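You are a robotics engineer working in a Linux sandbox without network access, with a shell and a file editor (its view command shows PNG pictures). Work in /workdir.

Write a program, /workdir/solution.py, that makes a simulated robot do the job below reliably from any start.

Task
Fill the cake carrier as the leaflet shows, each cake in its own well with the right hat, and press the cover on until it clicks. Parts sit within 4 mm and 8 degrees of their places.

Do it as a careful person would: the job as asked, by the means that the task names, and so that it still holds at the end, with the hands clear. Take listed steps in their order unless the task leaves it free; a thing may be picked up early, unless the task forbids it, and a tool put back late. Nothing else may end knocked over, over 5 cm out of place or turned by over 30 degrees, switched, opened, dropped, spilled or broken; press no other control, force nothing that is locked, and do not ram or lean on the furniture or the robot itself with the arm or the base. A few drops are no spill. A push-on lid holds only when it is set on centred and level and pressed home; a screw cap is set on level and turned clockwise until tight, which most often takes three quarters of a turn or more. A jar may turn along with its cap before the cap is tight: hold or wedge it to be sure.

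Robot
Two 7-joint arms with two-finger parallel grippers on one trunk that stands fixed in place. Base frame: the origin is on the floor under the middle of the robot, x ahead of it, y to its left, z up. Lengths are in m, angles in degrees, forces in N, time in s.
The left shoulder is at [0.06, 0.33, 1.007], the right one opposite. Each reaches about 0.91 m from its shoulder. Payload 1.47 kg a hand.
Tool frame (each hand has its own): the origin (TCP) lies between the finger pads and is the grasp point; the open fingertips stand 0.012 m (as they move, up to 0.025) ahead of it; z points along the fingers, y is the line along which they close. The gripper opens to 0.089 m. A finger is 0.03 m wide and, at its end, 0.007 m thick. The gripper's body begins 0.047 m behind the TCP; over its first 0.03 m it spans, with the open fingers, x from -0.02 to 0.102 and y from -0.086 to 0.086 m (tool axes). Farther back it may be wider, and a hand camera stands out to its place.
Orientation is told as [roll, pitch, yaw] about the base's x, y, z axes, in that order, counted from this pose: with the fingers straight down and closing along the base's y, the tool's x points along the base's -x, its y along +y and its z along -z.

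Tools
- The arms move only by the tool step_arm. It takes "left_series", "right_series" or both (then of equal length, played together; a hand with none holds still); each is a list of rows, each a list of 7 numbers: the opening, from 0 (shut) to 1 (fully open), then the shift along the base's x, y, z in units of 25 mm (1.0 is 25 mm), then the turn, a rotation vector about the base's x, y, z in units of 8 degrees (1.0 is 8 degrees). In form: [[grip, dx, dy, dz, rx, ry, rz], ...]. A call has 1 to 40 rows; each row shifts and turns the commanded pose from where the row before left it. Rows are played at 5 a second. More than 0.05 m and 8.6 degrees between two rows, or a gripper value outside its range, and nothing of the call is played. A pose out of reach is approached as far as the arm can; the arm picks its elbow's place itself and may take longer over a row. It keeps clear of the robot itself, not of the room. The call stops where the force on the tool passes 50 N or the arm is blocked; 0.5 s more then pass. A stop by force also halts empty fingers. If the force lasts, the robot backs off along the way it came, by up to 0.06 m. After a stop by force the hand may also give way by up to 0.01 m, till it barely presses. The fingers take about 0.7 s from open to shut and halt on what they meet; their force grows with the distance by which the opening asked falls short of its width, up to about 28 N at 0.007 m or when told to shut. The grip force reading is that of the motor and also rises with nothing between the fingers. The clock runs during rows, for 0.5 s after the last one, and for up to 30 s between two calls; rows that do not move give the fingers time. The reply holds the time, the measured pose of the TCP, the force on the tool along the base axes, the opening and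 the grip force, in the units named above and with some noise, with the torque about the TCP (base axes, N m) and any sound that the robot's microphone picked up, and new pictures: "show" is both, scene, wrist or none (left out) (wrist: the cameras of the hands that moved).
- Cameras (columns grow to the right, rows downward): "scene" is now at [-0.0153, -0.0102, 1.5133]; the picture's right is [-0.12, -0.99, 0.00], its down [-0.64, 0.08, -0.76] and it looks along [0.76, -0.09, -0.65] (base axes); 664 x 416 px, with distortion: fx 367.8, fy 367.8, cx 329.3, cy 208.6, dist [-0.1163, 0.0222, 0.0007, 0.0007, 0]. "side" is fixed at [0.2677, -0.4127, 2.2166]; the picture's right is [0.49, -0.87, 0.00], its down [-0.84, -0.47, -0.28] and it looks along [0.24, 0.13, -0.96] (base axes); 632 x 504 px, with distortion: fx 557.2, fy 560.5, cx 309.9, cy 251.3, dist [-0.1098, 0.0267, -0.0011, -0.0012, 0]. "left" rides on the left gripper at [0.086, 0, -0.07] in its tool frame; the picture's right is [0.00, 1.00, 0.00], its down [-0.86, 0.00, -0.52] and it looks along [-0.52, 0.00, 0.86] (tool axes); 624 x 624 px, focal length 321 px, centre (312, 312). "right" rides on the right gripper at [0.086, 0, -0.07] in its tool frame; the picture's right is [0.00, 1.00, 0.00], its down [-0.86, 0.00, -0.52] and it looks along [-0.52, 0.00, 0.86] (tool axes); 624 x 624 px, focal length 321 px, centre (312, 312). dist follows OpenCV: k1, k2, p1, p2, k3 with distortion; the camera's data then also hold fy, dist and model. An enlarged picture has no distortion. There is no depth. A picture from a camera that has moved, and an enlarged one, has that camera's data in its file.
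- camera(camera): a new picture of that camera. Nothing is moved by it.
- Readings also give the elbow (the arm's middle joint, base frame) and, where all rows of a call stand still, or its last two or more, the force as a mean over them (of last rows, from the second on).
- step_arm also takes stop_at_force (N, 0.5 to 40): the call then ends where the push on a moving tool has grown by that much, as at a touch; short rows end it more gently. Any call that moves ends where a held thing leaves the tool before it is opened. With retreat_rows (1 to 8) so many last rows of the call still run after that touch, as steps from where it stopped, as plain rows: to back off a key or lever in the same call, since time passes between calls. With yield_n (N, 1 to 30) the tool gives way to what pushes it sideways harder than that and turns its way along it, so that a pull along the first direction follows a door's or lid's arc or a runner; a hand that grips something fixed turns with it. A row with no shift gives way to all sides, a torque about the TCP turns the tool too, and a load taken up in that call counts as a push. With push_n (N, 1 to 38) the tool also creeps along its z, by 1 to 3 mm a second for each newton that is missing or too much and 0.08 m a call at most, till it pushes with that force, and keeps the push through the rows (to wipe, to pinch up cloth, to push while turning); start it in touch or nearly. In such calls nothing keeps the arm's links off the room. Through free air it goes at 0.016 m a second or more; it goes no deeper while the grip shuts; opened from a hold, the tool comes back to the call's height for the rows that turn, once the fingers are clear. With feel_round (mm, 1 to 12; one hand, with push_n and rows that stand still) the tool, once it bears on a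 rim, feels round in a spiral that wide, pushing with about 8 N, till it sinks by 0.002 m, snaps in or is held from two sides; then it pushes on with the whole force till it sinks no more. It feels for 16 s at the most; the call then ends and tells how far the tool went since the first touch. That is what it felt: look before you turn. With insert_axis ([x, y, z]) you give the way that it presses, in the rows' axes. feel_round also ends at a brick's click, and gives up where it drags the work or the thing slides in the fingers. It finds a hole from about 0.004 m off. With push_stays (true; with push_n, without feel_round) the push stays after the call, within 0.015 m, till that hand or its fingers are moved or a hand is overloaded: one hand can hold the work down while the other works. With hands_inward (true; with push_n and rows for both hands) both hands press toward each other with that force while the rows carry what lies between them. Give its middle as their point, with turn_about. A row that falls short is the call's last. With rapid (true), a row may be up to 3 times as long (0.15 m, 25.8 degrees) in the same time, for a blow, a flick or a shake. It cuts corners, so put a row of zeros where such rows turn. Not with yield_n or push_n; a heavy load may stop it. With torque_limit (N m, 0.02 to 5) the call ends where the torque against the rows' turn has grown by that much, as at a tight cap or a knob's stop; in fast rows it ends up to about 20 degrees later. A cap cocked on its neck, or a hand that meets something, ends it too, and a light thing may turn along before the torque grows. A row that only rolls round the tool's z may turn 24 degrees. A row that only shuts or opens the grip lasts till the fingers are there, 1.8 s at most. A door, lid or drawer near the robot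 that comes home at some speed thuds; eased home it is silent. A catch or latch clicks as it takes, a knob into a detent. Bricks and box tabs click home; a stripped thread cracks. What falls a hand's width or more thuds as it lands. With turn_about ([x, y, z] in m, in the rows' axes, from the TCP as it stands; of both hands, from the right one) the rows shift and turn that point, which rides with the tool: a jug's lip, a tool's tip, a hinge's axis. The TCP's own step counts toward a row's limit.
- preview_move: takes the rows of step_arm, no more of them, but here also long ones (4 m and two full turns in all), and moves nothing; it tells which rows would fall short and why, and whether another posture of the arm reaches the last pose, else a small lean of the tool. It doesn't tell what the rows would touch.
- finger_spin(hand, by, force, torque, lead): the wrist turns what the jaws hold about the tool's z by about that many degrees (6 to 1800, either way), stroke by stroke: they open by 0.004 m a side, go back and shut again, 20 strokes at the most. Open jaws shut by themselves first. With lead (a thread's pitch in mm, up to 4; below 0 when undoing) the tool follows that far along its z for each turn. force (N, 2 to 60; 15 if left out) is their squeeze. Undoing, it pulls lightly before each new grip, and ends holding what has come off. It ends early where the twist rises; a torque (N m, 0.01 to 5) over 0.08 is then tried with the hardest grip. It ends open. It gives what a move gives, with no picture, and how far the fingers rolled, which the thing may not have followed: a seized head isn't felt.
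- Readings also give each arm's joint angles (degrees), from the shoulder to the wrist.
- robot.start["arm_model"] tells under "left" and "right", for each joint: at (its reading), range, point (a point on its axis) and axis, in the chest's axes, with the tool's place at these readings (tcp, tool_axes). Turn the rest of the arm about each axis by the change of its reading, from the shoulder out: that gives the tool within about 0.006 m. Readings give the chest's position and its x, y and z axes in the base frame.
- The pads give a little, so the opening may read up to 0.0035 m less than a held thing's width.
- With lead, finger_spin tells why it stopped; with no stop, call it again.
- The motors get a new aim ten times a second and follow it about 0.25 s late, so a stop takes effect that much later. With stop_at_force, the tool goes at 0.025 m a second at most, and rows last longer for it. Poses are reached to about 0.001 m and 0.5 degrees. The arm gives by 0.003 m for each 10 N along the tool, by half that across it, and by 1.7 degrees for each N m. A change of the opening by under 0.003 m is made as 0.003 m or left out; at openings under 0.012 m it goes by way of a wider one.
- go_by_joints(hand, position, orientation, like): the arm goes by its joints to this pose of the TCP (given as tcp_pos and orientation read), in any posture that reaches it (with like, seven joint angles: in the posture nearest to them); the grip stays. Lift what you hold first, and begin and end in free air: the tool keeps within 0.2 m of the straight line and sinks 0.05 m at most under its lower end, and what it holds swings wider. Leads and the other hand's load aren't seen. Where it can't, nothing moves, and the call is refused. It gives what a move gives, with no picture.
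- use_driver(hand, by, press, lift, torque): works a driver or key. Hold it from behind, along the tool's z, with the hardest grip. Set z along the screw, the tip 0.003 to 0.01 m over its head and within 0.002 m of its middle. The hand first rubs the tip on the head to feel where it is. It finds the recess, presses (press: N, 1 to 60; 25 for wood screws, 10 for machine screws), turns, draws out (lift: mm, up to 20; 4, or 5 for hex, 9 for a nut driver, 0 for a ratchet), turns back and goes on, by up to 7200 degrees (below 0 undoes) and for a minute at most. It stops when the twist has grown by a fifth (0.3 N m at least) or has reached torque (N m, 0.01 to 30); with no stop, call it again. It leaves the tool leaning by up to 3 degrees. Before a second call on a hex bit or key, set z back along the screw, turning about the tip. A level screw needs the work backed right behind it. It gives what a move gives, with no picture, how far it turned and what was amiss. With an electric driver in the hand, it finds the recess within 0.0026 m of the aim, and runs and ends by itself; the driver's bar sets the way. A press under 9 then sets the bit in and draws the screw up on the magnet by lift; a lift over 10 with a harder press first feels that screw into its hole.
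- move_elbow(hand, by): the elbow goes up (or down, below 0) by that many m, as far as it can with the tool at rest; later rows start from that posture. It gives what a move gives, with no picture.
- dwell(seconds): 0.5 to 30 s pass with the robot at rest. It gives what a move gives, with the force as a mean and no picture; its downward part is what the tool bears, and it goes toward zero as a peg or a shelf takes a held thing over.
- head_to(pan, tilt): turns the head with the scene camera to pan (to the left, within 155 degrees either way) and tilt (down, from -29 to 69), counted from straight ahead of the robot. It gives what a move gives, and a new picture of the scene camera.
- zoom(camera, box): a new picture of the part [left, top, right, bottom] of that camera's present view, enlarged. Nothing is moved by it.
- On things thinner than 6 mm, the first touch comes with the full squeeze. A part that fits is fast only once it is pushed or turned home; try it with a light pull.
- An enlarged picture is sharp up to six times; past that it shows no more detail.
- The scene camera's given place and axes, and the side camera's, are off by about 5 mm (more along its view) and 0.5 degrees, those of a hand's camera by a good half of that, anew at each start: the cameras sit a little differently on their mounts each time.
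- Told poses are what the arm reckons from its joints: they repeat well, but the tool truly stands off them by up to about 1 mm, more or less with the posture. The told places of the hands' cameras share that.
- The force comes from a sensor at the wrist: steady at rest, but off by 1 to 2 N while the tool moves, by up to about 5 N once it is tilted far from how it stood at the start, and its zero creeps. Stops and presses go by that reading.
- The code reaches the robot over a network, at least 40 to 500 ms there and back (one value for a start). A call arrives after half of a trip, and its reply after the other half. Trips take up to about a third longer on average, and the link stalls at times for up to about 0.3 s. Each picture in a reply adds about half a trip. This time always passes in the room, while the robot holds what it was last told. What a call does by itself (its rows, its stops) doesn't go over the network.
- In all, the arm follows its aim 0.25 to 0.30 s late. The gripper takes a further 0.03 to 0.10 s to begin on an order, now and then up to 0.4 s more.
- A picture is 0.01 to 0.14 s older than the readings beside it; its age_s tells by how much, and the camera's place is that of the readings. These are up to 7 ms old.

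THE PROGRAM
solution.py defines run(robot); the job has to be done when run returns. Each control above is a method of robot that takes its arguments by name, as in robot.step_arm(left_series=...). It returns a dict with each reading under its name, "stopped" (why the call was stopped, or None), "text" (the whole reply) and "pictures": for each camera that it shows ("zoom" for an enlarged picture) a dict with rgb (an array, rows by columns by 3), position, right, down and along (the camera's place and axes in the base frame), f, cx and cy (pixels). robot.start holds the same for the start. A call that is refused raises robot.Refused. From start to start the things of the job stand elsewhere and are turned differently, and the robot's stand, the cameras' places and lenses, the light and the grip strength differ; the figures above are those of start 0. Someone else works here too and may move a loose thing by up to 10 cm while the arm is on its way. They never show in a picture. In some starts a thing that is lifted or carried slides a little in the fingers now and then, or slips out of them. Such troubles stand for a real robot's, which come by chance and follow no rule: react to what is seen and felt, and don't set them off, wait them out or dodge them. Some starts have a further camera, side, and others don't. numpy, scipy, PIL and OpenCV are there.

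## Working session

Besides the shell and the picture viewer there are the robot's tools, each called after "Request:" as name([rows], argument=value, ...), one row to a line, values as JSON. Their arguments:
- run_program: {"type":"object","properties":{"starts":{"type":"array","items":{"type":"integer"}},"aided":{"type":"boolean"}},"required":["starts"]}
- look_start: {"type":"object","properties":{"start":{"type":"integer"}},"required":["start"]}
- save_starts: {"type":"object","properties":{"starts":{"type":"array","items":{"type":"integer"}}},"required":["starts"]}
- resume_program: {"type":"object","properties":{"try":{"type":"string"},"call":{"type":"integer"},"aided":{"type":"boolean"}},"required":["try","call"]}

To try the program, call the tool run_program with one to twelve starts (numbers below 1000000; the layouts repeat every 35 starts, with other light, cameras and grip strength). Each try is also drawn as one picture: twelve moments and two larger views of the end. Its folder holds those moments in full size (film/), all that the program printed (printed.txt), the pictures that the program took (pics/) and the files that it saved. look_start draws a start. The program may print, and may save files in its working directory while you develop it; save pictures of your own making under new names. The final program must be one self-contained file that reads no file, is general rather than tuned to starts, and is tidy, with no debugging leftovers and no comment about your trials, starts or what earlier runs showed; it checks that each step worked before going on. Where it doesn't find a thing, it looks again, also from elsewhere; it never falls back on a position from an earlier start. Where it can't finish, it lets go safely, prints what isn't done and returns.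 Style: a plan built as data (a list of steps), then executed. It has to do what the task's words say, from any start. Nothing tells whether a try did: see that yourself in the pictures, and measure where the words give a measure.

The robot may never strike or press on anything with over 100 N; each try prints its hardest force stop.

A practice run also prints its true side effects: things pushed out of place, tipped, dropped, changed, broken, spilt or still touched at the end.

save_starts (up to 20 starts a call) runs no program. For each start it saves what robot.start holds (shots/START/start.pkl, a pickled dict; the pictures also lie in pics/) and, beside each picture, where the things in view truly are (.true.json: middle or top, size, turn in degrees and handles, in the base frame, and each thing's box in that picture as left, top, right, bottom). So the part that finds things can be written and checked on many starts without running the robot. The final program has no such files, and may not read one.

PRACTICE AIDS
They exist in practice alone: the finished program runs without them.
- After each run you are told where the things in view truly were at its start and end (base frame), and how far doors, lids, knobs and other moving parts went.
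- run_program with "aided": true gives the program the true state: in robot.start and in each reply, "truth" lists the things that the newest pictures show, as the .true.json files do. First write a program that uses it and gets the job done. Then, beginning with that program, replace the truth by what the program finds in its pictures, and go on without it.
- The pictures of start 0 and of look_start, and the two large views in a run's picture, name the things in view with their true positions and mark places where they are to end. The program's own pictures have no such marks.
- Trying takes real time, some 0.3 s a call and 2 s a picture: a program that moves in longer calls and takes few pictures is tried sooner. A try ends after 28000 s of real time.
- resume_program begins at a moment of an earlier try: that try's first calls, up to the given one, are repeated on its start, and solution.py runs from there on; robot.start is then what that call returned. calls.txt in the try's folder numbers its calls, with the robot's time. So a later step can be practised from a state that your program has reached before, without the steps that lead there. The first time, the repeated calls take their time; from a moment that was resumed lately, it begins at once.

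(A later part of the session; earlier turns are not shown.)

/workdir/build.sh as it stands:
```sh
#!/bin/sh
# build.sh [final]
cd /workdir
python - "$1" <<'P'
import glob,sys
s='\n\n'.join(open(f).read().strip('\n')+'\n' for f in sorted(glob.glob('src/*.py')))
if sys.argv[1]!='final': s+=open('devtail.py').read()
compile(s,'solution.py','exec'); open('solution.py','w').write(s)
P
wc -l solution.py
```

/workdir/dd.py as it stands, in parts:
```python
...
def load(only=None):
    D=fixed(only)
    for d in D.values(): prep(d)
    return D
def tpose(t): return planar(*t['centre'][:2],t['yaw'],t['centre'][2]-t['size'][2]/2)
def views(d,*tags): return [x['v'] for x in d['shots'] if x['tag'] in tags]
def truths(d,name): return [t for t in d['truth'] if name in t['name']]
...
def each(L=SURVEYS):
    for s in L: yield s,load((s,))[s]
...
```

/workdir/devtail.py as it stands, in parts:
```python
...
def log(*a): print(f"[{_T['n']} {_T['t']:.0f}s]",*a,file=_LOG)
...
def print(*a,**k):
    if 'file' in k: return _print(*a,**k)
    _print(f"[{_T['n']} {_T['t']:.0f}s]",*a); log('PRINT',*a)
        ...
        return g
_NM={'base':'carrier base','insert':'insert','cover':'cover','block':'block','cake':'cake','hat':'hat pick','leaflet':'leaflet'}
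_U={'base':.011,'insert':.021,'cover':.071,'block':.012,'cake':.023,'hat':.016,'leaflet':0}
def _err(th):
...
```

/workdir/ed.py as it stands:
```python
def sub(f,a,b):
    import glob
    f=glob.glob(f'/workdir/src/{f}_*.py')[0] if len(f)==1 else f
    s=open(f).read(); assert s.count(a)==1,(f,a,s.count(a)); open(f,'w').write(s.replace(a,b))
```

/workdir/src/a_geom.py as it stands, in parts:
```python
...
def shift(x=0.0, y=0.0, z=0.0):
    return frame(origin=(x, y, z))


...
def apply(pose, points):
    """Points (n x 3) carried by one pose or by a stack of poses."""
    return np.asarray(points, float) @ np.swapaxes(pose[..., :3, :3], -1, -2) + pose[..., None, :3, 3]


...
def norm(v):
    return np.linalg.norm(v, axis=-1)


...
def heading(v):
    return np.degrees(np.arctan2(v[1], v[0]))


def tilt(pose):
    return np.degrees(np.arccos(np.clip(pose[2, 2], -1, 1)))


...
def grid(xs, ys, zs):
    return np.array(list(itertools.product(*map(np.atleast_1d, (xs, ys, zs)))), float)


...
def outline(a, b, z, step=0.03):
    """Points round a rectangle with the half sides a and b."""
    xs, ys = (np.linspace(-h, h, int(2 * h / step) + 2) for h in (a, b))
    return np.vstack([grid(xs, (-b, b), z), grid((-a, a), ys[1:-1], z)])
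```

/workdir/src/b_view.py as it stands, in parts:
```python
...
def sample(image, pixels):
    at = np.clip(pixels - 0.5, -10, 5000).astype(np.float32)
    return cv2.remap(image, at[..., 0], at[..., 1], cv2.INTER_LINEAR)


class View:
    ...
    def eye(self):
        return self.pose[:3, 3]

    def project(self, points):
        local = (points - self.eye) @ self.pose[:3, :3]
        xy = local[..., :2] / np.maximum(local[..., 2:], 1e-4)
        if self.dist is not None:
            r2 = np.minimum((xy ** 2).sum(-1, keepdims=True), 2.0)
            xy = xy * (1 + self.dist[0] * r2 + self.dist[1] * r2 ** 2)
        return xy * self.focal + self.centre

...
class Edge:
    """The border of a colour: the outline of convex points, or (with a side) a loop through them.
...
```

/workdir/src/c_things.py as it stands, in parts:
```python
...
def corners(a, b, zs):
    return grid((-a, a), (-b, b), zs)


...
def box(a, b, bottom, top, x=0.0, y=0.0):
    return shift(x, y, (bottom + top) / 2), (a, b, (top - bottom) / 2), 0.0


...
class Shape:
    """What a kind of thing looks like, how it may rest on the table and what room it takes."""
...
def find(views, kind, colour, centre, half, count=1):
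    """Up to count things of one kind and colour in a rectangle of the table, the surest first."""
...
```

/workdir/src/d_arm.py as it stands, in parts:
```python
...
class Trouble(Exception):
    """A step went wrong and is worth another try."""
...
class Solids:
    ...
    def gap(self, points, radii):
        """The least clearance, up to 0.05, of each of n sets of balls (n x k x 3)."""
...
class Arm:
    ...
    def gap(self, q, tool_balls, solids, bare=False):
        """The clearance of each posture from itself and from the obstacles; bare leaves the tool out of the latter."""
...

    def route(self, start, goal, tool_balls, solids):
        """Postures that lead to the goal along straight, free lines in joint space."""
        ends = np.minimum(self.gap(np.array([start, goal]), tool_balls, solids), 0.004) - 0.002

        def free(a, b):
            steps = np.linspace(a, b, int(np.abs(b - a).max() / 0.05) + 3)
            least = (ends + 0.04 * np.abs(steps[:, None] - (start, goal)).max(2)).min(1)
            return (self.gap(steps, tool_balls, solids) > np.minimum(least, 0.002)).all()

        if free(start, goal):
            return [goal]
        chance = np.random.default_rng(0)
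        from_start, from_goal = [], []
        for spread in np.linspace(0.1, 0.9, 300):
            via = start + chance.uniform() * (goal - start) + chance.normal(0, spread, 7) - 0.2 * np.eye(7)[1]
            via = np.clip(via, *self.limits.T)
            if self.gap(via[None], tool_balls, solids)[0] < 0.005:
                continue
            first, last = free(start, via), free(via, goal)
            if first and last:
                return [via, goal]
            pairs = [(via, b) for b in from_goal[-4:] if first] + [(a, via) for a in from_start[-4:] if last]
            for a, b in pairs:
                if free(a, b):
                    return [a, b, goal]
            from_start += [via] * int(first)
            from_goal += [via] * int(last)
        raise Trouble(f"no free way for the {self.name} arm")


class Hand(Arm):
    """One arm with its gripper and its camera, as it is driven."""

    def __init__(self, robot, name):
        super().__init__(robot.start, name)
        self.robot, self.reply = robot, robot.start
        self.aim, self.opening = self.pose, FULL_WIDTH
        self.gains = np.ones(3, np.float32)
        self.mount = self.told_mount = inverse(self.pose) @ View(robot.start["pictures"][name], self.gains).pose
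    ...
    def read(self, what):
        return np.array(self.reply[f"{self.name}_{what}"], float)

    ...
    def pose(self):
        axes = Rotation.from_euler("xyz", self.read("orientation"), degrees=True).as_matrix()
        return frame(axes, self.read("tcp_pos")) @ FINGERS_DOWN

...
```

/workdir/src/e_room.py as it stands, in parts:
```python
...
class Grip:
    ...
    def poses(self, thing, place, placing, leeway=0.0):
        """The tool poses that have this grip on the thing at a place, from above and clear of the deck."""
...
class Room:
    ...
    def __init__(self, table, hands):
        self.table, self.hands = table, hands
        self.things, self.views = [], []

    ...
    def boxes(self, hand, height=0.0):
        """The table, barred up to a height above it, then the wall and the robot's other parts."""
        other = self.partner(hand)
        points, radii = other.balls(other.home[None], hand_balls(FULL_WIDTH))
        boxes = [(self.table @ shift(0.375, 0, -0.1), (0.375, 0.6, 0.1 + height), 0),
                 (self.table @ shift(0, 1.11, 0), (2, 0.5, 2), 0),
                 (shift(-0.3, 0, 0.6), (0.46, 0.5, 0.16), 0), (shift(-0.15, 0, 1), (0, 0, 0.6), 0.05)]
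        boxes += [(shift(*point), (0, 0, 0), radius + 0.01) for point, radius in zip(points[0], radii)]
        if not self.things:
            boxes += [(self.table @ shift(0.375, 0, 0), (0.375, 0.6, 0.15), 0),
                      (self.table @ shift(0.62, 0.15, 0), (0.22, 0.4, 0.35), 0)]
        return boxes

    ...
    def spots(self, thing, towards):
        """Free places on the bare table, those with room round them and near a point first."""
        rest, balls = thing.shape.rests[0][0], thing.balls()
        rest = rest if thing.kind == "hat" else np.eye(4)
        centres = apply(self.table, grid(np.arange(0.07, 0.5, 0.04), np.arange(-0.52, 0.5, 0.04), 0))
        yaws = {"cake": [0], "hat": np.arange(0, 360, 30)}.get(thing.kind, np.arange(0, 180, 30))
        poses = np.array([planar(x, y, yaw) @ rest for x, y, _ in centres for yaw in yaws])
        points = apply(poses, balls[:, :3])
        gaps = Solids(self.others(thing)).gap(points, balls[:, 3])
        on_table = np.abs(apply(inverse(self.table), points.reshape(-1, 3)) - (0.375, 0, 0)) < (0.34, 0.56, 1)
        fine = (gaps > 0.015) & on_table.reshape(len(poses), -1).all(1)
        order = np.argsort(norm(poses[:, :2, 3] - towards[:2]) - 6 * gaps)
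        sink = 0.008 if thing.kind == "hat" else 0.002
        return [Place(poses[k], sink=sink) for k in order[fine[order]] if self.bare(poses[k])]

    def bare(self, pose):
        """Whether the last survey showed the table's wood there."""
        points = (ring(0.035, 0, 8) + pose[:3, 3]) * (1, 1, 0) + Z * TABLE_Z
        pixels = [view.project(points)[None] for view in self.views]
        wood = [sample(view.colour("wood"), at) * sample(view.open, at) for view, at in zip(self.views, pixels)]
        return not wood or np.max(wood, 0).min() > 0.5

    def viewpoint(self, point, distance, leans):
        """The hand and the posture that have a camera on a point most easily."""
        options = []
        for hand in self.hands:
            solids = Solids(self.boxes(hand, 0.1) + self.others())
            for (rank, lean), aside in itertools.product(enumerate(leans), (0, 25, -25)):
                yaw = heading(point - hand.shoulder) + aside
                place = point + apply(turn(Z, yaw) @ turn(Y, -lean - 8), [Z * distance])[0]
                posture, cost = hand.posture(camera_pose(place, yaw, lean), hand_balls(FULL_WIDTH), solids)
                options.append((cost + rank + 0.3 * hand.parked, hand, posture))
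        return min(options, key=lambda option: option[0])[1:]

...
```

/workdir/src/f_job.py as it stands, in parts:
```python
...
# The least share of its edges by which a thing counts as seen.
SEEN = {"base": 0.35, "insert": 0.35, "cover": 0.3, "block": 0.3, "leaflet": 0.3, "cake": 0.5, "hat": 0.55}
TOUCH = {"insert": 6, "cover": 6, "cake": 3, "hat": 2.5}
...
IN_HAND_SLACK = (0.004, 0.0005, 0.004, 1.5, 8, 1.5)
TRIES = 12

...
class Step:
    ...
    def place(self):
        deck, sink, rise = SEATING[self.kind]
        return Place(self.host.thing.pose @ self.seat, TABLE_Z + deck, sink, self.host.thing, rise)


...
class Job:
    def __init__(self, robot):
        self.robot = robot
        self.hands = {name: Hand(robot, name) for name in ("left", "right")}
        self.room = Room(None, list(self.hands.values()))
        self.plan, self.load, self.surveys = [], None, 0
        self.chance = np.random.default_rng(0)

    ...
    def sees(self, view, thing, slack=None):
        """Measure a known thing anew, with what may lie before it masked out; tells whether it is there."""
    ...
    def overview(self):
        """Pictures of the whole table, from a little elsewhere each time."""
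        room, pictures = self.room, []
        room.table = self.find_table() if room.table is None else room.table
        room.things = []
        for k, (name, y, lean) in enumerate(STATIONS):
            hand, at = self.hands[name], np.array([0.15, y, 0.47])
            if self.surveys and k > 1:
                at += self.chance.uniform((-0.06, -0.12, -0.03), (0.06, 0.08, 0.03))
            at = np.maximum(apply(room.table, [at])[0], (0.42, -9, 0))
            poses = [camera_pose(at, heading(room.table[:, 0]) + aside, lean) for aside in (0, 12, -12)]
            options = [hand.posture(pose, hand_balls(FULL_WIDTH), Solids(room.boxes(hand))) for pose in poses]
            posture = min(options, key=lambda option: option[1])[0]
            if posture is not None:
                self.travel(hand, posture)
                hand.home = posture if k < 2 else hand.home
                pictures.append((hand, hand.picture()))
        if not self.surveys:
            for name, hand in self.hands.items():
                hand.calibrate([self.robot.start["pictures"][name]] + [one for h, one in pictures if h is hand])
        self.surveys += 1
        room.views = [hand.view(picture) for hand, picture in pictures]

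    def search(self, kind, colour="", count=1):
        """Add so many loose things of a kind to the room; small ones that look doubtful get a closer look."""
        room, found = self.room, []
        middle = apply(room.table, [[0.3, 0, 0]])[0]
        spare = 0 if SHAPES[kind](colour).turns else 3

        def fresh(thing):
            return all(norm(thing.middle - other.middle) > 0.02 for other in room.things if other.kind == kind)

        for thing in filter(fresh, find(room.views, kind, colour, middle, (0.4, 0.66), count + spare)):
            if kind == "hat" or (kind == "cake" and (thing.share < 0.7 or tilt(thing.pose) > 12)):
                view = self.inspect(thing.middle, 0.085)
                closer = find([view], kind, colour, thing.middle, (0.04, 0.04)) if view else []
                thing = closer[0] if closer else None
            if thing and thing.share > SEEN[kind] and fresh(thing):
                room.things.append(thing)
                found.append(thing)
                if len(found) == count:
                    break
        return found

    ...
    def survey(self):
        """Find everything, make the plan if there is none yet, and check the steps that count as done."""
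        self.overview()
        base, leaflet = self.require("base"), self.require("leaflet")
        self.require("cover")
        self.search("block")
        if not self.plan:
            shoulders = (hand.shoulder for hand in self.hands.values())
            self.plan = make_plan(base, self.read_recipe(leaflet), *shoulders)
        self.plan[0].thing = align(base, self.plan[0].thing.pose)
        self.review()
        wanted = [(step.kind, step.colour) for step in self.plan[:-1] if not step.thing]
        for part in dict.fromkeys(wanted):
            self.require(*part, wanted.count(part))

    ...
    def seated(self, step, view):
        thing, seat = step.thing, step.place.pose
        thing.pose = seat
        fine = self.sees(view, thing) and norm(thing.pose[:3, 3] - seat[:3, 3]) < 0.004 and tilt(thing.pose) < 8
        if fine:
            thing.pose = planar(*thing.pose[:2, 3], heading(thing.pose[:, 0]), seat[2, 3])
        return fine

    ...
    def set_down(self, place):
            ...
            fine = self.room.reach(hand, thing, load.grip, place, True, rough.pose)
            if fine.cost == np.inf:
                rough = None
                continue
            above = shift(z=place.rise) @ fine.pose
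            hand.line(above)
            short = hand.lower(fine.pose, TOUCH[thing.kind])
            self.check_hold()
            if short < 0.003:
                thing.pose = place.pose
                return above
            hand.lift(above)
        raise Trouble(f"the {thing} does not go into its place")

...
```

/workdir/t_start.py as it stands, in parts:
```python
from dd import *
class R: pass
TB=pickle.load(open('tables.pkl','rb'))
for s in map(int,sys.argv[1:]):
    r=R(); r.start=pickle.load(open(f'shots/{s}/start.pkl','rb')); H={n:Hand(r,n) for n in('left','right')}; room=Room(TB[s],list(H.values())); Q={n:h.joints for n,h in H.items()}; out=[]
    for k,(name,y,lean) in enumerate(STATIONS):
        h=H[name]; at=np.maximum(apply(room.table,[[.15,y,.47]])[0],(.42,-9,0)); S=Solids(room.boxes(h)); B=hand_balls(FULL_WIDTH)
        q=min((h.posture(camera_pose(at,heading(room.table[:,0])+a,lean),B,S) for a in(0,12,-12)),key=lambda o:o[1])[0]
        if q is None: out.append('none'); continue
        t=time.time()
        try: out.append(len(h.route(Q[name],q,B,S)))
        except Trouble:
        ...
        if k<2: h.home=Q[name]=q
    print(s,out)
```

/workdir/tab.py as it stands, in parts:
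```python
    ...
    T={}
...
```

```bash
cd /workdir && python - <<'E'
from ed import sub
sub('d','''        ends = np.minimum(self.gap(np.array([start, goal]), tool_balls, solids), 0.004) - 0.002
''','''        ends = np.minimum(self.gap(np.array([start, goal]), tool_balls, solids), 0.004) - 0.002
''')
s=open('src/d_arm.py').read()
a=s.index('    def route('); b=s.index('class Hand(')
s=s[:a]+'''    def route(self, start, goal, tool_balls, solids, ease=0.0):
        """Postures that lead to the goal along straight, free lines in joint space; the margin is eased if need be."""
        ends = np.minimum(self.gap(np.array([start, goal]), tool_balls, solids), 0.004) - 0.002

        def free(a, b):
            steps = np.linspace(a, b, int(np.abs(b - a).max() / 0.05) + 3)
            least = (ends + 0.04 * np.abs(steps[:, None] - (start, goal)).max(2)).min(1)
            return (self.gap(steps, tool_balls, solids) > np.minimum(least, 0.002) - ease).all()

        if free(start, goal):
            return [goal]
        chance = np.random.default_rng(0)
        from_start, from_goal = [], []
        for spread in np.linspace(0.1, 0.9, 300):
            via = start + chance.uniform() * (goal - start) + chance.normal(0, spread, 7) - 0.2 * np.eye(7)[1]
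            via = np.clip(via, *self.limits.T)
            if self.gap(via[None], tool_balls, solids)[0] < 0.005 - ease:
                continue
            first, last = free(start, via), free(via, goal)
            if first and last:
                return [via, goal]
            pairs = [(via, b) for b in from_goal[-4:] if first] + [(a, via) for a in from_start[-4:] if last]
            for a, b in pairs:
                if free(a, b):
                    return [a, b, goal]
            from_start += [via] * int(first)
            from_goal += [via] * int(last)
        if ease < 0.01:
            return self.route(start, goal, tool_balls, solids, ease + 0.004)
        raise Trouble(f"no free way for the {self.name} arm")


'''+s[b:]
open('src/d_arm.py','w').write(s)
sub('e','shift(0, 1.11, 0)','shift(0, 1.114, 0)')
E
python t_start.py 2 8 15
cat > a.py <<'E'
from dd import *
TB=pickle.load(open('tables.pkl','rb'))
for s,d in each():
    S=truths(d,'sheet'); 
    if not S: continue
    P=tpose(S[0]); vs=views(d,'s0','s1','s2','s3')
    a=apply(P,grid(np.linspace(-.12,.12,12),np.linspace(-.06,.06,6),.004)); b=apply(TB[s],grid(np.arange(.03,.45,.02),np.arange(-.55,.55,.02),0))
    cs=np.array([t['centre'] for t in d['truth']]); rs=np.array([max(t['size'][:2])/2*1.3+.02 for t in d['truth']])
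    b=b[(norm(b[:,None,:2]-cs[:,:2])>rs).all(1)]; ck=np.array([t['centre'] for t in truths(d,'cake')]); a=a[(norm(a[:,None,:2]-ck[:,:2])>.045).all(1)]
    out=[]
    for pts in(a,b):
        L=[]
        for v in vs:
            u=v.project(pts)[None]; c=sample(v.rgb,u)[0]+8; o=sample(v.open,u)[0]>.99; L.append(np.log(c[o][:,[0,2]]/c[o][:,[1]]))
        L=np.vstack(L); out.append(np.percentile(L,(5,50,95),0).T.round(2).tolist())
    print(s,*out)
E
python a.py
```

```text
2 [1, 1, 1, 1]
8 [1, 2, 1, 1]
15 [1, 2, 1, 1]
0 [[0.07, 0.09, 0.12], [-0.31, -0.28, -0.24]] [[0.15, 0.17, 0.19], [-0.45, -0.41, -0.36]]
1 [[0.06, 0.07, 0.1], [-0.31, -0.26, -0.24]] [[0.15, 0.17, 0.2], [-0.45, -0.4, -0.35]]
2 [[0.05, 0.07, 0.1], [-0.27, -0.25, -0.22]] [[0.03, 0.16, 0.19], [-0.44, -0.39, -0.16]]
3 [[0.05, 0.07, 0.1], [-0.3, -0.25, -0.21]] [[0.13, 0.17, 0.19], [-0.45, -0.4, -0.36]]
5 [[0.07, 0.09, 0.13], [-0.31, -0.25, -0.2]] [[0.14, 0.16, 0.2], [-0.46, -0.39, -0.33]]
6 [[0.06, 0.07, 0.09], [-0.28, -0.24, -0.22]] [[0.11, 0.17, 0.19], [-0.45, -0.4, -0.26]]
7 [[0.05, 0.06, 0.11], [-0.31, -0.24, -0.21]] [[-0.03, 0.15, 0.19], [-0.44, -0.37, -0.05]]
8 [[0.04, 0.07, 0.13], [-0.34, -0.25, -0.18]] [[0.14, 0.16, 0.2], [-0.46, -0.39, -0.35]]
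9 [[0.06, 0.07, 0.1], [-0.29, -0.24, -0.22]] [[0.14, 0.17, 0.19], [-0.44, -0.4, -0.36]]
11 [[0.04, 0.05, 0.08], [-0.27, -0.23, -0.21]] [[0.12, 0.17, 0.2], [-0.46, -0.4, -0.34]]
12 [[0.07, 0.09, 0.11], [-0.29, -0.25, -0.21]] [[0.14, 0.17, 0.2], [-0.45, -0.39, -0.33]]
13 [[0.06, 0.08, 0.11], [-0.31, -0.26, -0.23]] [[0.14, 0.17, 0.2], [-0.45, -0.4, -0.33]]
14 [[0.07, 0.08, 0.1], [-0.28, -0.23, -0.21]] [[0.13, 0.17, 0.19], [-0.46, -0.4, -0.34]]
18 [[0.08, 0.09, 0.1], [-0.28, -0.24, -0.22]] [[0.14, 0.17, 0.19], [-0.44, -0.39, -0.35]]
```

```bash
cd /workdir && for s in $(seq 0 19); do python tab.py $s | grep -v -E "hat pick|bite cake|carrier|insert|==" | sed 's/\[[^]]*\] \[/[/' | cut -d']' -f1; done | sort | uniq -c
python - <<'E'
from ed import sub
sub('b','''    "dark":''','''    "paper": ((0.02, 0.125), (-0.34, -0.17), (80, 999), 0.02),
    "dark":''')
sub('c','def leaflet_shape(colour):','''def sheet_shape(colour):
    probes = [("paper", 1, outline(0.122, 0.06, 0.004, 0.015)), ("paper", -1, outline(0.142, 0.08, 0.004, 0.015))]
    return Shape([Edge("paper", corners(0.129, 0.0665, 0.004))], [(np.eye(4), probes)], 2,
                 [box(0.135, 0.073, 0, 0.004)])


def leaflet_shape(colour):''')
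sub('c','"block": block_shape,','"block": block_shape, "sheet": sheet_shape,')
E
cat > a.py <<'E'
from dd import *
TB=pickle.load(open('tables.pkl','rb'))
for s,d in each():
    S=truths(d,'sheet'); vs=views(d,'s0','s1','s2','s3'); t0=time.time()
    T=find(vs,'sheet','',apply(TB[s],[[.3,0,0]])[0],(.4,.66),2)
    print(s,[(round(t.share,2),((t.middle-S[0]['centre'])*1000).round(),round((heading(t.pose[:,0])-S[0]['yaw']+90)%180-90,1)) for t in T],round(time.time()-t0,1))
E
python a.py
```

```text
      8    pick block [0.28, 0.05, 0.024
     12    small baking sheet [0.27, 0.145, 0.004
0 [(np.float64(0.45), array([ 7.,  2., -0.]), np.float64(0.2)), (np.float64(0.56), array([-53., -70.,   0.]), np.float64(89.8))] 0.3
1 [(np.float64(0.43), array([1., 1., 0.]), np.float64(-0.0))] 0.2
2 [(np.float64(0.35), array([-3.,  3.,  0.]), np.float64(0.5)), (np.float64(0.17), array([ 18., 148.,   0.]), np.float64(-1.8))] 0.2
3 [(np.float64(0.43), array([4., 1., 0.]), np.float64(-0.5))] 0.2
5 [(np.float64(0.53), array([1., 2., 0.]), np.float64(-0.4)), (np.float64(0.27), array([ 5., 79.,  0.]), np.float64(3.5))] 0.2
6 [(np.float64(0.58), array([-2.,  2., -0.]), np.float64(-0.2))] 0.2
7 [(np.float64(0.45), array([1., 2., 0.]), np.float64(0.1)), (np.float64(0.32), array([-15.,  74.,   0.]), np.float64(-0.8))] 0.3
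8 [(np.float64(0.3), array([ 1.,  2., -0.]), np.float64(-0.5))] 0.2
9 [(np.float64(0.35), array([ 1., -7.,  0.]), np.float64(-0.0)), (np.float64(0.22), array([-4., 74.,  0.]), np.float64(2.7))] 0.2
11 [(np.float64(0.35), array([-1.,  1.,  0.]), np.float64(0.4)), (np.float64(0.3), array([-23., 156.,   0.]), np.float64(7.5))] 0.2
12 [(np.float64(0.4), array([ 1., -0., -0.]), np.float64(-1.3))] 0.2
13 [(np.float64(0.5), array([-1.,  2.,  0.]), np.float64(-0.4))] 0.2
14 [(np.float64(0.4), array([ 2.,  1., -0.]), np.float64(-1.6))] 0.2
18 [(np.float64(0.43), array([-2.,  2.,  0.]), np.float64(-0.1)), (np.float64(0.16), array([-5., 80., -0.]), np.float64(0.4))] 0.2
```

```bash
cd /workdir && python - <<'E'
from ed import sub
s=open('src/e_room.py').read()
a=s.index('    def bare('); b=s.index('    def viewpoint(')
open('src/e_room.py','w').write(s[:a]+s[b:])
sub('e',' for k in order[fine[order]] if self.bare(poses[k])]',' for k in order[fine[order]]]')
sub('e','self.things, self.views = [], []','self.things = []')
sub('f','self.plan, self.load, self.surveys = [], None, 0','self.plan, self.views, self.load = [], [], None')
sub('f','if self.surveys and k > 1','if self.views and k > 1')
sub('f','if not self.surveys:','if not self.views:')
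sub('f','''        self.surveys += 1
        room.views =''','''        self.views =''')
sub('f','find(room.views,','find(self.views,')
sub('f','''        self.search("block")
''','''        self.search("block")
        self.search("sheet")
''')
sub('f','''SEEN = {"base": 0.35, "insert": 0.35, "cover": 0.3, "block": 0.3, "leaflet": 0.3, "cake": 0.5, "hat": 0.55}''',
'''SEEN = {"base": 0.35, "insert": 0.35, "cover": 0.3, "block": 0.3, "sheet": 0.2, "leaflet": 0.3, "cake": 0.5, "hat": 0.5}''')
sub('f','''        fine = self.sees(view, thing) and norm(thing.pose[:3, 3] - seat[:3, 3]) < 0.004 and tilt(thing.pose) < 8
''','''        fine = self.sees(view, thing, SEATED_SLACK if thing.kind == "cake" else None)
        off = thing.pose[:3, 3] - seat[:3, 3]
        fine = fine and norm(off[:2]) < 0.004 and abs(off[2]) < 0.005 and tilt(thing.pose) < 8
''')
sub('f','TRIES = 12','SEATED_SLACK = (0.004, 0.004, 0.001, 1, 1, 1)\nTRIES = 12')
sub('f','''            if short < 0.003:
                thing.pose = place.pose''','''            if short < (0.003 if step else 0.005):
                thing.pose = place.pose''')
sub('devtail.py',"'leaflet':'leaflet'}","'leaflet':'leaflet','sheet':'sheet'}")
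sub('devtail.py',"'leaflet':0}","'leaflet':0,'sheet':.002}")
E
./build.sh
```

```text
1608 solution.py
```

Request:
run_program(starts=[0,1,2,3,4,8], aided=true)

```text
start 0: the program ran to its end; ended at 852 s after 418 calls; force stops 0; side effects: none; picture: runs/020_start0/film.png
truly, at the start (base frame, m): teal carrier base middle [0.674, -0.088, 0.751], turned 93.0 degrees; white six well insert middle [0.775, 0.228, 0.761], turned -89.0 degrees; lemon bite cake middle [0.628, 0.232, 0.767], turned -88.0 degrees; blue hat pick middle [0.724, -0.506, 0.75], turned -86.0 degrees; red velvet bite cake middle [0.511, 0.326, 0.767], turned 150.0 degrees; green hat pick middle [0.701, -0.44, 0.75], turned -139.0 degrees; chocolate bite cake middle [0.609, 0.321, 0.767], turned 6.0 degrees; pink hat pick middle [0.544, -0.156, 0.75], turned 0.0 degrees; chocolate bite cake middle [0.611, 0.139, 0.767], turned -40.0 degrees; pink hat pick middle [0.543, -0.594, 0.751], turned 126.0 degrees; red velvet bite cake middle [0.502, 0.13, 0.765], turned -94.0 degrees; green hat pick middle [0.804, -0.297, 0.751], turned -169.0 degrees; lemon bite cake middle [0.531, 0.241, 0.767], turned 4.0 degrees; blue hat pick middle [0.694, -0.239, 0.751], turned -4.0 degrees; clear carrier cover middle [0.86, -0.425, 0.811], turned -162.0 degrees; pick block middle [0.596, -0.377, 0.752], turned -87.0 degrees
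truly, at the end (base frame, m): teal carrier base middle [0.674, -0.087, 0.751], turned 93.0 degrees; white six well insert middle [0.674, -0.087, 0.765], turned -88.0 degrees; lemon bite cake middle [0.632, -0.013, 0.767], turned -61.0 degrees; blue hat pick middle [0.632, -0.013, 0.806], turned -90.0 degrees; red velvet bite cake middle [0.635, -0.089, 0.767], turned 141.0 degrees; green hat pick middle [0.636, -0.09, 0.806], turned -85.0 degrees; chocolate bite cake middle [0.712, -0.01, 0.767], turned -63.0 degrees; pink hat pick middle [0.713, -0.01, 0.806], turned -82.0 degrees; chocolate bite cake middle [0.639, -0.165, 0.767], turned -103.0 degrees; pink hat pick middle [0.639, -0.166, 0.806], turned -47.0 degrees; red velvet bite cake middle [0.715, -0.085, 0.767], turned -143.0 degrees; green hat pick middle [0.716, -0.085, 0.806], turned -81.0 degrees; lemon bite cake middle [0.718, -0.16, 0.767], turned 3.0 degrees; blue hat pick middle [0.719, -0.16, 0.806], turned -68.0 degrees; clear carrier cover middle [0.674, -0.087, 0.815], turned -87.0 degrees; pick block middle [0.596, -0.377, 0.752], turned -87.0 degrees
[418 852s] The carrier is filled and its cover has clicked home.
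calls 418 sim 852s real 812s cpu 47s

start 1: the program ran to its end; ended at 817 s after 477 calls; force stops 0; side effects: none; picture: runs/020_start1/film.png
truly, at the start (base frame, m): teal carrier base middle [0.615, -0.089, 0.751], turned -88.0 degrees; white six well insert middle [0.694, 0.209, 0.761], turned -97.0 degrees; lemon bite cake middle [0.548, 0.209, 0.767], turned -91.0 degrees; blue hat pick middle [0.449, -0.608, 0.751], turned -148.0 degrees; red velvet bite cake middle [0.43, 0.31, 0.766], turned -106.0 degrees; green hat pick middle [0.814, -0.303, 0.75], turned 157.0 degrees; chocolate bite cake middle [0.56, 0.418, 0.763], turned 99.0 degrees; pink hat pick middle [0.758, -0.026, 0.75], turned -2.0 degrees; chocolate bite cake middle [0.553, 0.139, 0.767], turned -88.0 degrees; pink hat pick middle [0.749, -0.188, 0.75], turned 9.0 degrees; red velvet bite cake middle [0.465, 0.122, 0.767], turned -91.0 degrees; green hat pick middle [0.564, -0.465, 0.75], turned -83.0 degrees; lemon bite cake middle [0.448, 0.216, 0.767], turned -75.0 degrees; blue hat pick middle [0.528, -0.283, 0.757], turned 69.0 degrees; clear carrier cover middle [0.723, -0.457, 0.811], turned -172.0 degrees; small baking sheet middle [0.507, 0.21, 0.742], turned -91.0 degrees
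truly, at the end (base frame, m): teal carrier base middle [0.617, -0.088, 0.751], turned -88.0 degrees; white six well insert middle [0.617, -0.089, 0.765], turned -88.0 degrees; lemon bite cake middle [0.66, -0.164, 0.767], turned 168.0 degrees; blue hat pick middle [0.575, -0.015, 0.806], turned 37.0 degrees; red velvet bite cake middle [0.576, -0.09, 0.767], turned -119.0 degrees; green hat pick middle [0.658, -0.088, 0.806], turned -5.0 degrees; chocolate bite cake middle [0.654, -0.011, 0.767], turned 34.0 degrees; pink hat pick middle [0.581, -0.167, 0.806], turned -82.0 degrees; chocolate bite cake middle [0.581, -0.167, 0.767], turned -152.0 degrees; pink hat pick middle [0.655, -0.011, 0.806], turned -55.0 degrees; red velvet bite cake middle [0.657, -0.088, 0.767], turned -134.0 degrees; green hat pick middle [0.576, -0.09, 0.806], turned 17.0 degrees; lemon bite cake middle [0.574, -0.015, 0.767], turned -34.0 degrees; blue hat pick middle [0.66, -0.164, 0.806], turned -63.0 degrees; clear carrier cover middle [0.617, -0.088, 0.815], turned -88.0 degrees; pick block middle [0.473, -0.387, 0.752], turned -92.0 degrees
[53 94s] the insert is not where it was
[476 817s] The carrier is filled and its cover has clicked home.
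calls 476 sim 817s real 803s cpu 71s

start 2: the program ran to its end; ended at 594 s after 305 calls; force stops 0; side effects: none; picture: runs/020_start2/film.png
truly, at the start (base frame, m): teal carrier base middle [0.582, -0.187, 0.751], turned -9.0 degrees; white six well insert middle [0.69, 0.099, 0.761], turned -93.0 degrees; lemon bite cake middle [0.537, 0.111, 0.767], turned -95.0 degrees; blue hat pick middle [0.455, -0.67, 0.75], turned 116.0 degrees; red velvet bite cake middle [0.524, 0.329, 0.763], turned -114.0 degrees; green hat pick middle [0.387, -0.433, 0.751], turned 108.0 degrees; chocolate bite cake middle [0.74, 0.267, 0.763], turned -161.0 degrees; pink hat pick middle [0.41, -0.331, 0.751], turned -171.0 degrees; chocolate bite cake middle [0.546, -0.013, 0.767], turned 3.0 degrees; pink hat pick middle [0.497, -0.357, 0.751], turned 175.0 degrees; red velvet bite cake middle [0.421, 0.045, 0.767], turned 15.0 degrees; green hat pick middle [0.77, -0.351, 0.75], turned -128.0 degrees; lemon bite cake middle [0.455, 0.117, 0.767], turned -95.0 degrees; blue hat pick middle [0.501, -0.562, 0.75], turned 81.0 degrees; clear carrier cover middle [0.675, -0.528, 0.811], turned -42.0 degrees; pick block middle [0.439, -0.464, 0.752], turned -95.0 degrees
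truly, at the end (base frame, m): teal carrier base middle [0.583, -0.187, 0.751], turned -9.0 degrees; white six well insert middle [0.584, -0.186, 0.765], turned -9.0 degrees; lemon bite cake middle [0.664, -0.158, 0.767], turned -124.0 degrees; blue hat pick middle [0.455, -0.67, 0.75], turned 116.0 degrees; red velvet bite cake middle [0.524, 0.329, 0.763], turned -114.0 degrees; green hat pick middle [0.387, -0.433, 0.751], turned 108.0 degrees; chocolate bite cake middle [0.74, 0.267, 0.763], turned -161.0 degrees; pink hat pick middle [0.41, -0.331, 0.751], turned -171.0 degrees; chocolate bite cake middle [0.651, -0.238, 0.767], turned 17.0 degrees; pink hat pick middle [0.497, -0.357, 0.751], turned 175.0 degrees; red velvet bite cake middle [0.421, 0.047, 0.767], turned 5.0 degrees; green hat pick middle [0.77, -0.351, 0.75], turned -128.0 degrees; lemon bite cake middle [0.455, 0.117, 0.767], turned -95.0 degrees; blue hat pick middle [0.501, -0.562, 0.75], turned 81.0 degrees; clear carrier cover middle [0.675, -0.528, 0.811], turned -42.0 degrees; pick block middle [0.439, -0.464, 0.752], turned -95.0 degrees
[152 297s] the red velvet cake does not go into its place
[207 410s] the grip on the red velvet cake missed
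[294 569s] the red velvet cake does not go into its place
[305 593s] Not in place: red velvet cake, red velvet cake, lemon cake, chocolate cake, blue hat, pink hat, green hat, green hat, pink hat, blue hat, cover
calls 305 sim 593s real 595s cpu 62s

start 3: the program ran to its end; ended at 971 s after 523 calls; force stops 0; side effects: none; picture: runs/020_start3/film.png
truly, at the start (base frame, m): teal carrier base middle [0.698, -0.08, 0.751], turned 71.0 degrees; white six well insert middle [0.732, 0.239, 0.761], turned -99.0 degrees; lemon bite cake middle [0.572, 0.227, 0.767], turned -91.0 degrees; blue hat pick middle [0.599, -0.582, 0.75], turned -108.0 degrees; red velvet bite cake middle [0.463, 0.372, 0.766], turned -134.0 degrees; green hat pick middle [0.458, -0.435, 0.751], turned -6.0 degrees; chocolate bite cake middle [0.59, 0.437, 0.763], turned 161.0 degrees; pink hat pick middle [0.462, -0.566, 0.75], turned 41.0 degrees; chocolate bite cake middle [0.57, 0.139, 0.767], turned -91.0 degrees; pink hat pick middle [0.419, -0.393, 0.75], turned 80.0 degrees; red velvet bite cake middle [0.462, 0.158, 0.767], turned -174.0 degrees; green hat pick middle [0.498, -0.209, 0.759], turned -179.0 degrees; lemon bite cake middle [0.442, 0.231, 0.765], turned 166.0 degrees; blue hat pick middle [0.745, -0.545, 0.75], turned -81.0 degrees; clear carrier cover middle [0.732, -0.384, 0.811], turned -178.0 degrees; pick block middle [0.507, -0.367, 0.752], turned -91.0 degrees
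truly, at the end (base frame, m): teal carrier base middle [0.7, -0.08, 0.751], turned 71.0 degrees; white six well insert middle [0.701, -0.08, 0.765], turned -109.0 degrees; lemon bite cake middle [0.69, 0.005, 0.767], turned -78.0 degrees; blue hat pick middle [0.69, 0.005, 0.806], turned -87.0 degrees; red velvet bite cake middle [0.663, -0.067, 0.767], turned -180.0 degrees; green hat pick middle [0.664, -0.067, 0.806], turned 154.0 degrees; chocolate bite cake middle [0.638, -0.139, 0.767], turned 107.0 degrees; pink hat pick middle [0.639, -0.139, 0.806], turned -90.0 degrees; chocolate bite cake middle [0.765, -0.021, 0.767], turned -104.0 degrees; pink hat pick middle [0.765, -0.021, 0.806], turned 14.0 degrees; red velvet bite cake middle [0.739, -0.094, 0.767], turned 144.0 degrees; green hat pick middle [0.74, -0.094, 0.806], turned -137.0 degrees; lemon bite cake middle [0.714, -0.165, 0.767], turned 143.0 degrees; blue hat pick middle [0.713, -0.166, 0.806], turned -133.0 degrees; clear carrier cover middle [0.7, -0.08, 0.815], turned -109.0 degrees; pick block middle [0.507, -0.367, 0.752], turned -91.0 degrees
[93 176s] the red velvet cake slipped out of the fingers
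[151 275s] no blue hat is to be seen
[523 971s] The carrier is filled and its cover has clicked home.
calls 523 sim 971s real 928s cpu 83s

start 4: the program ran to its end; ended at 802 s after 440 calls; force stops 0; side effects: none; picture: runs/020_start4/film.png
truly, at the start (base frame, m): teal carrier base middle [0.659, -0.071, 0.751], turned 177.0 degrees; white six well insert middle [0.774, 0.298, 0.761], turned -84.0 degrees; lemon bite cake middle [0.628, 0.291, 0.767], turned -17.0 degrees; blue hat pick middle [0.486, -0.261, 0.75], turned 105.0 degrees; red velvet bite cake middle [0.483, 0.375, 0.766], turned -114.0 degrees; green hat pick middle [0.497, -0.16, 0.75], turned -2.0 degrees; chocolate bite cake middle [0.618, 0.392, 0.767], turned 1.0 degrees; pink hat pick middle [0.765, 0.072, 0.75], turned -90.0 degrees; chocolate bite cake middle [0.607, 0.205, 0.767], turned -90.0 degrees; pink hat pick middle [0.472, -0.107, 0.75], turned -11.0 degrees; red velvet bite cake middle [0.513, 0.162, 0.767], turned -154.0 degrees; green hat pick middle [0.49, -0.028, 0.751], turned 1.0 degrees; lemon bite cake middle [0.526, 0.294, 0.767], turned -90.0 degrees; blue hat pick middle [0.486, -0.362, 0.75], turned 134.0 degrees; clear carrier cover middle [0.784, -0.353, 0.811], turned 160.0 degrees; small baking sheet middle [0.567, 0.293, 0.742], turned -90.0 degrees
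truly, at the end (base frame, m): teal carrier base middle [0.664, -0.068, 0.751], turned 177.0 degrees; white six well insert middle [0.664, -0.068, 0.765], turned 177.0 degrees; lemon bite cake middle [0.587, -0.104, 0.767], turned -44.0 degrees; blue hat pick middle [0.743, -0.032, 0.806], turned -160.0 degrees; red velvet bite cake middle [0.667, -0.028, 0.767], turned -180.0 degrees; green hat pick middle [0.662, -0.108, 0.806], turned -105.0 degrees; chocolate bite cake middle [0.591, -0.023, 0.767], turned 13.0 degrees; pink hat pick middle [0.592, -0.024, 0.806], turned -129.0 degrees; chocolate bite cake middle [0.738, -0.111, 0.767], turned -107.0 degrees; pink hat pick middle [0.738, -0.111, 0.806], turned 1.0 degrees; red velvet bite cake middle [0.662, -0.108, 0.767], turned -152.0 degrees; green hat pick middle [0.667, -0.028, 0.806], turned -71.0 degrees; lemon bite cake middle [0.743, -0.031, 0.767], turned -115.0 degrees; blue hat pick middle [0.587, -0.103, 0.806], turned -130.0 degrees; clear carrier cover middle [0.664, -0.068, 0.815], turned 177.0 degrees; pick block middle [0.557, -0.324, 0.752], turned -89.0 degrees
[74 140s] the chocolate cake is not where it was
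[438 801s] The carrier is filled and its cover has clicked home.
calls 438 sim 801s real 785s cpu 66s

start 8: the program ran to its end; ended at 638 s after 320 calls; force stops 0; side effects: none; picture: runs/020_start8/film.png
truly, at the start (base frame, m): teal carrier base middle [0.599, -0.162, 0.751], turned 157.0 degrees; white six well insert middle [0.735, 0.137, 0.761], turned -87.0 degrees; lemon bite cake middle [0.579, 0.175, 0.767], turned -92.0 degrees; blue hat pick middle [0.634, -0.391, 0.751], turned 94.0 degrees; red velvet bite cake middle [0.526, 0.363, 0.763], turned -70.0 degrees; green hat pick middle [0.58, -0.546, 0.751], turned -55.0 degrees; chocolate bite cake middle [0.63, 0.323, 0.765], turned -6.0 degrees; pink hat pick middle [0.452, -0.377, 0.75], turned -136.0 degrees; chocolate bite cake middle [0.576, 0.087, 0.767], turned -92.0 degrees; pink hat pick middle [0.581, -0.352, 0.751], turned 112.0 degrees; red velvet bite cake middle [0.494, 0.09, 0.767], turned -92.0 degrees; green hat pick middle [0.413, -0.398, 0.75], turned 117.0 degrees; lemon bite cake middle [0.483, 0.191, 0.767], turned -12.0 degrees; blue hat pick middle [0.545, -0.288, 0.75], turned 28.0 degrees; clear carrier cover middle [0.852, -0.465, 0.811], turned 7.0 degrees; pick block middle [0.484, -0.445, 0.752], turned -93.0 degrees
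truly, at the end (base frame, m): teal carrier base middle [0.599, -0.163, 0.751], turned 157.0 degrees; white six well insert middle [0.6, -0.162, 0.765], turned -23.0 degrees; lemon bite cake middle [0.545, 0.267, 0.767], turned -92.0 degrees; blue hat pick middle [0.634, -0.391, 0.751], turned 94.0 degrees; red velvet bite cake middle [0.526, 0.363, 0.763], turned -70.0 degrees; green hat pick middle [0.58, -0.546, 0.751], turned -55.0 degrees; chocolate bite cake middle [0.63, 0.323, 0.765], turned -6.0 degrees; pink hat pick middle [0.452, -0.377, 0.75], turned -136.0 degrees; chocolate bite cake middle [0.654, -0.23, 0.767], turned -96.0 degrees; pink hat pick middle [0.581, -0.352, 0.751], turned 112.0 degrees; red velvet bite cake middle [0.494, 0.089, 0.767], turned -95.0 degrees; green hat pick middle [0.413, -0.398, 0.75], turned 117.0 degrees; lemon bite cake middle [0.685, -0.156, 0.767], turned -45.0 degrees; blue hat pick middle [0.545, -0.288, 0.75], turned 28.0 degrees; clear carrier cover middle [0.852, -0.465, 0.811], turned 7.0 degrees; pick block middle [0.484, -0.445, 0.752], turned -93.0 degrees
[97 205s] the grip on the lemon cake missed
[210 429s] the red velvet cake does not go into its place
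[309 616s] the red velvet cake does not go into its place
[320 638s] Not in place: red velvet cake, red velvet cake, lemon cake, chocolate cake, blue hat, pink hat, green hat, green hat, pink hat, blue hat, cover
calls 320 sim 638s real 661s cpu 88s
```

```bash
cd /workdir; for s in 2 8; do echo == $s; grep -E -B9 "PRINT the" runs/020_start$s/log.txt | cut -c1-175 | head -21; done
```

```text
== 2
[135 266s]   lower short 9.8 xy [0.1 0.4] ang 0.3 F [ 0.1 -0.3  0.5] w 0.0457
[138 270s]   hold True red velvet cake q0.87 at [ 0.576 -0.225  0.847] tilt 0 err [-0.3  0.1  2.3] ttilt 1 shift [-0. -0. -0.] [-0.3  0.1  0.4] w 0.0457 2.8
[140 271s]   sees True insert q0.92 at [ 0.583 -0.186  0.765] tilt 0 err [-0.3  0.2  0.1] ttilt 0 dyaw -0.2
[143 280s]   ! step_arm stopped in row 17 (right hand): the force on the tool changed by as much as was asked; the commanded pose now  [] [[0.1, -0.2, 0.1], [0.3, -0.2, 0.1]]
[143 280s]   lower short 9.2 xy [0.4 0.5] ang 0.4 F [ 0.3 -0.2  0.1] w 0.0457
[146 284s]   hold True red velvet cake q0.87 at [ 0.576 -0.226  0.848] tilt 0 err [-0.2  0.3  1.7] ttilt 0 shift [-0.  -0.   0.1] [ 0.1 -0.   0.2] w 0.0457 2.8
[148 285s]   sees True insert q0.92 at [ 0.583 -0.186  0.765] tilt 0 err [ 0.3 -0.   0.1] ttilt 0 dyaw -0.2
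[151 294s]   ! step_arm stopped in row 18 (right hand): the force on the tool changed by as much as was asked; the commanded pose now  [] [[0.0, 0.1, 0.2], [0.2, -0.3, 0.5]]
[151 294s]   lower short 9.4 xy [ 0.3 -0.3] ang 0.2 F [ 0.2 -0.3  0.5] w 0.0457
[152 297s] PRINT the red velvet cake does not go into its place
--
[197 386s]   found green hat q0.82 at [ 0.387 -0.432  0.75 ] tilt 104 err [ 0.   0.9 -0.6] ttilt 104
[197 386s]   found green hat q0.83 at [ 0.77  -0.35   0.751] tilt 103 err [-0.2  1.3  0.7] ttilt 103
[197 386s] DO red velvet cake
[197 386s]   transfer red velvet cake [0.42  0.047 0.772] 0.3 right lean 10 w0.046 cost 0.2 tool-tilt 13 
[197 386s]   transfer red velvet cake [0.524 0.33  0.768] 2.1 left lean 25 w0.046 cost 1.6 tool-tilt 24 
[197 386s]   transfer red velvet cake [0.42  0.047 0.772] 0.3 right lean 10 w0.046 cost 0.2 tool-tilt 13 
[201 393s]   sees True red velvet cake q0.92 at [0.42  0.046 0.768] tilt 1 err [-0.9  0.   1. ] ttilt 0
[204 403s]   lower short 0.7 xy [ 0.  -0.3] ang 0.3 F [0.4 0.4 0.1] w 0.0659
[205 405s]   NOT HOLDING 0.0446 0.6
[207 410s] PRINT the grip on the red velvet cake missed
== 8
[83 177s]   lower short 1.0 xy [ 0.4 -0.6] ang 0.4 F [0.6 0.4 1.9] w 0.0455
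[87 182s]   sees True chocolate cake q0.76 at [ 0.654 -0.232  0.768] tilt 1 err [-0.3 -1.9  0.5] ttilt 0
[87 182s] DO lemon cake
[87 182s]   transfer lemon cake [0.482 0.19  0.769] 0.8 right lean 25 w0.046 cost 0.5 tool-tilt 26 
[87 182s]   transfer lemon cake [0.579 0.173 0.769] 0.5 right lean 10 w0.046 cost 0.4 tool-tilt 11 
[87 182s]   transfer lemon cake [0.579 0.173 0.769] 0.5 right lean 10 w0.046 cost 0.4 tool-tilt 11 
[91 190s]   sees True lemon cake q0.82 at [0.58  0.174 0.767] tilt 1 err [ 0.6 -1.4  0.4] ttilt 0
[94 200s]   lower short 0.6 xy [-0.1 -0.4] ang 0.5 F [-0.3  0.4  0. ] w 0.0664
[95 201s]   NOT HOLDING 0.0444 0.2
[97 205s] PRINT the grip on the lemon cake missed
--
[193 402s]   lower short 14.4 xy [ 0.4 -0.4] ang 0.7 F [0.4 0.2 0.6] w 0.046
[196 405s]   hold True red velvet cake q0.61 at [ 0.584 -0.2    0.847] tilt 1 err [ 0.1 -1.3 -0.1] ttilt 1 shift [ 0.5 -0.1 -0.3] [-0.2  0.1 -0.4] w 0.0455 2.7
[198 407s]   sees True insert q0.90 at [ 0.601 -0.164  0.765] tilt 0 err [ 0.5 -0.8 -0.5] ttilt 0 dyaw -0.1
[201 414s]   ! step_arm stopped in row 13 (right hand): the force on the tool changed by as much as was asked; the commanded pose now  [] [[-1.0, -0.8, -2.0], [0.5, 0.0, 1.0]]
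[201 414s]   lower short 15.2 xy [-0.6  0.8] ang 0.3 F [0.5 0.  1. ] w 0.046
[204 418s]   hold True red velvet cake q0.61 at [ 0.585 -0.201  0.846] tilt 0 err [-0.3 -1.1  0. ] ttilt 1 shift [-0.  0.  0.] [ 0.1 -0.  -0.3] w 0.0455 2.5
[206 419s]   sees True insert q0.96 at [ 0.6   -0.164  0.764] tilt 0 err [ 0.3 -0.9 -0.6] ttilt 0 dyaw -0.1
[209 427s]   ! step_arm stopped in row 13 (right hand): the force on the tool changed by as much as was asked; the commanded pose now  [] [[-0.5, -0.4, -1.8], [0.4, -0.2, 0.6]
[209 427s]   lower short 15.1 xy [-0.2  0.1] ang 0.3 F [ 0.4 -0.2  0.6] w 0.0455
[210 429s] PRINT the red velvet cake does not go into its place
```

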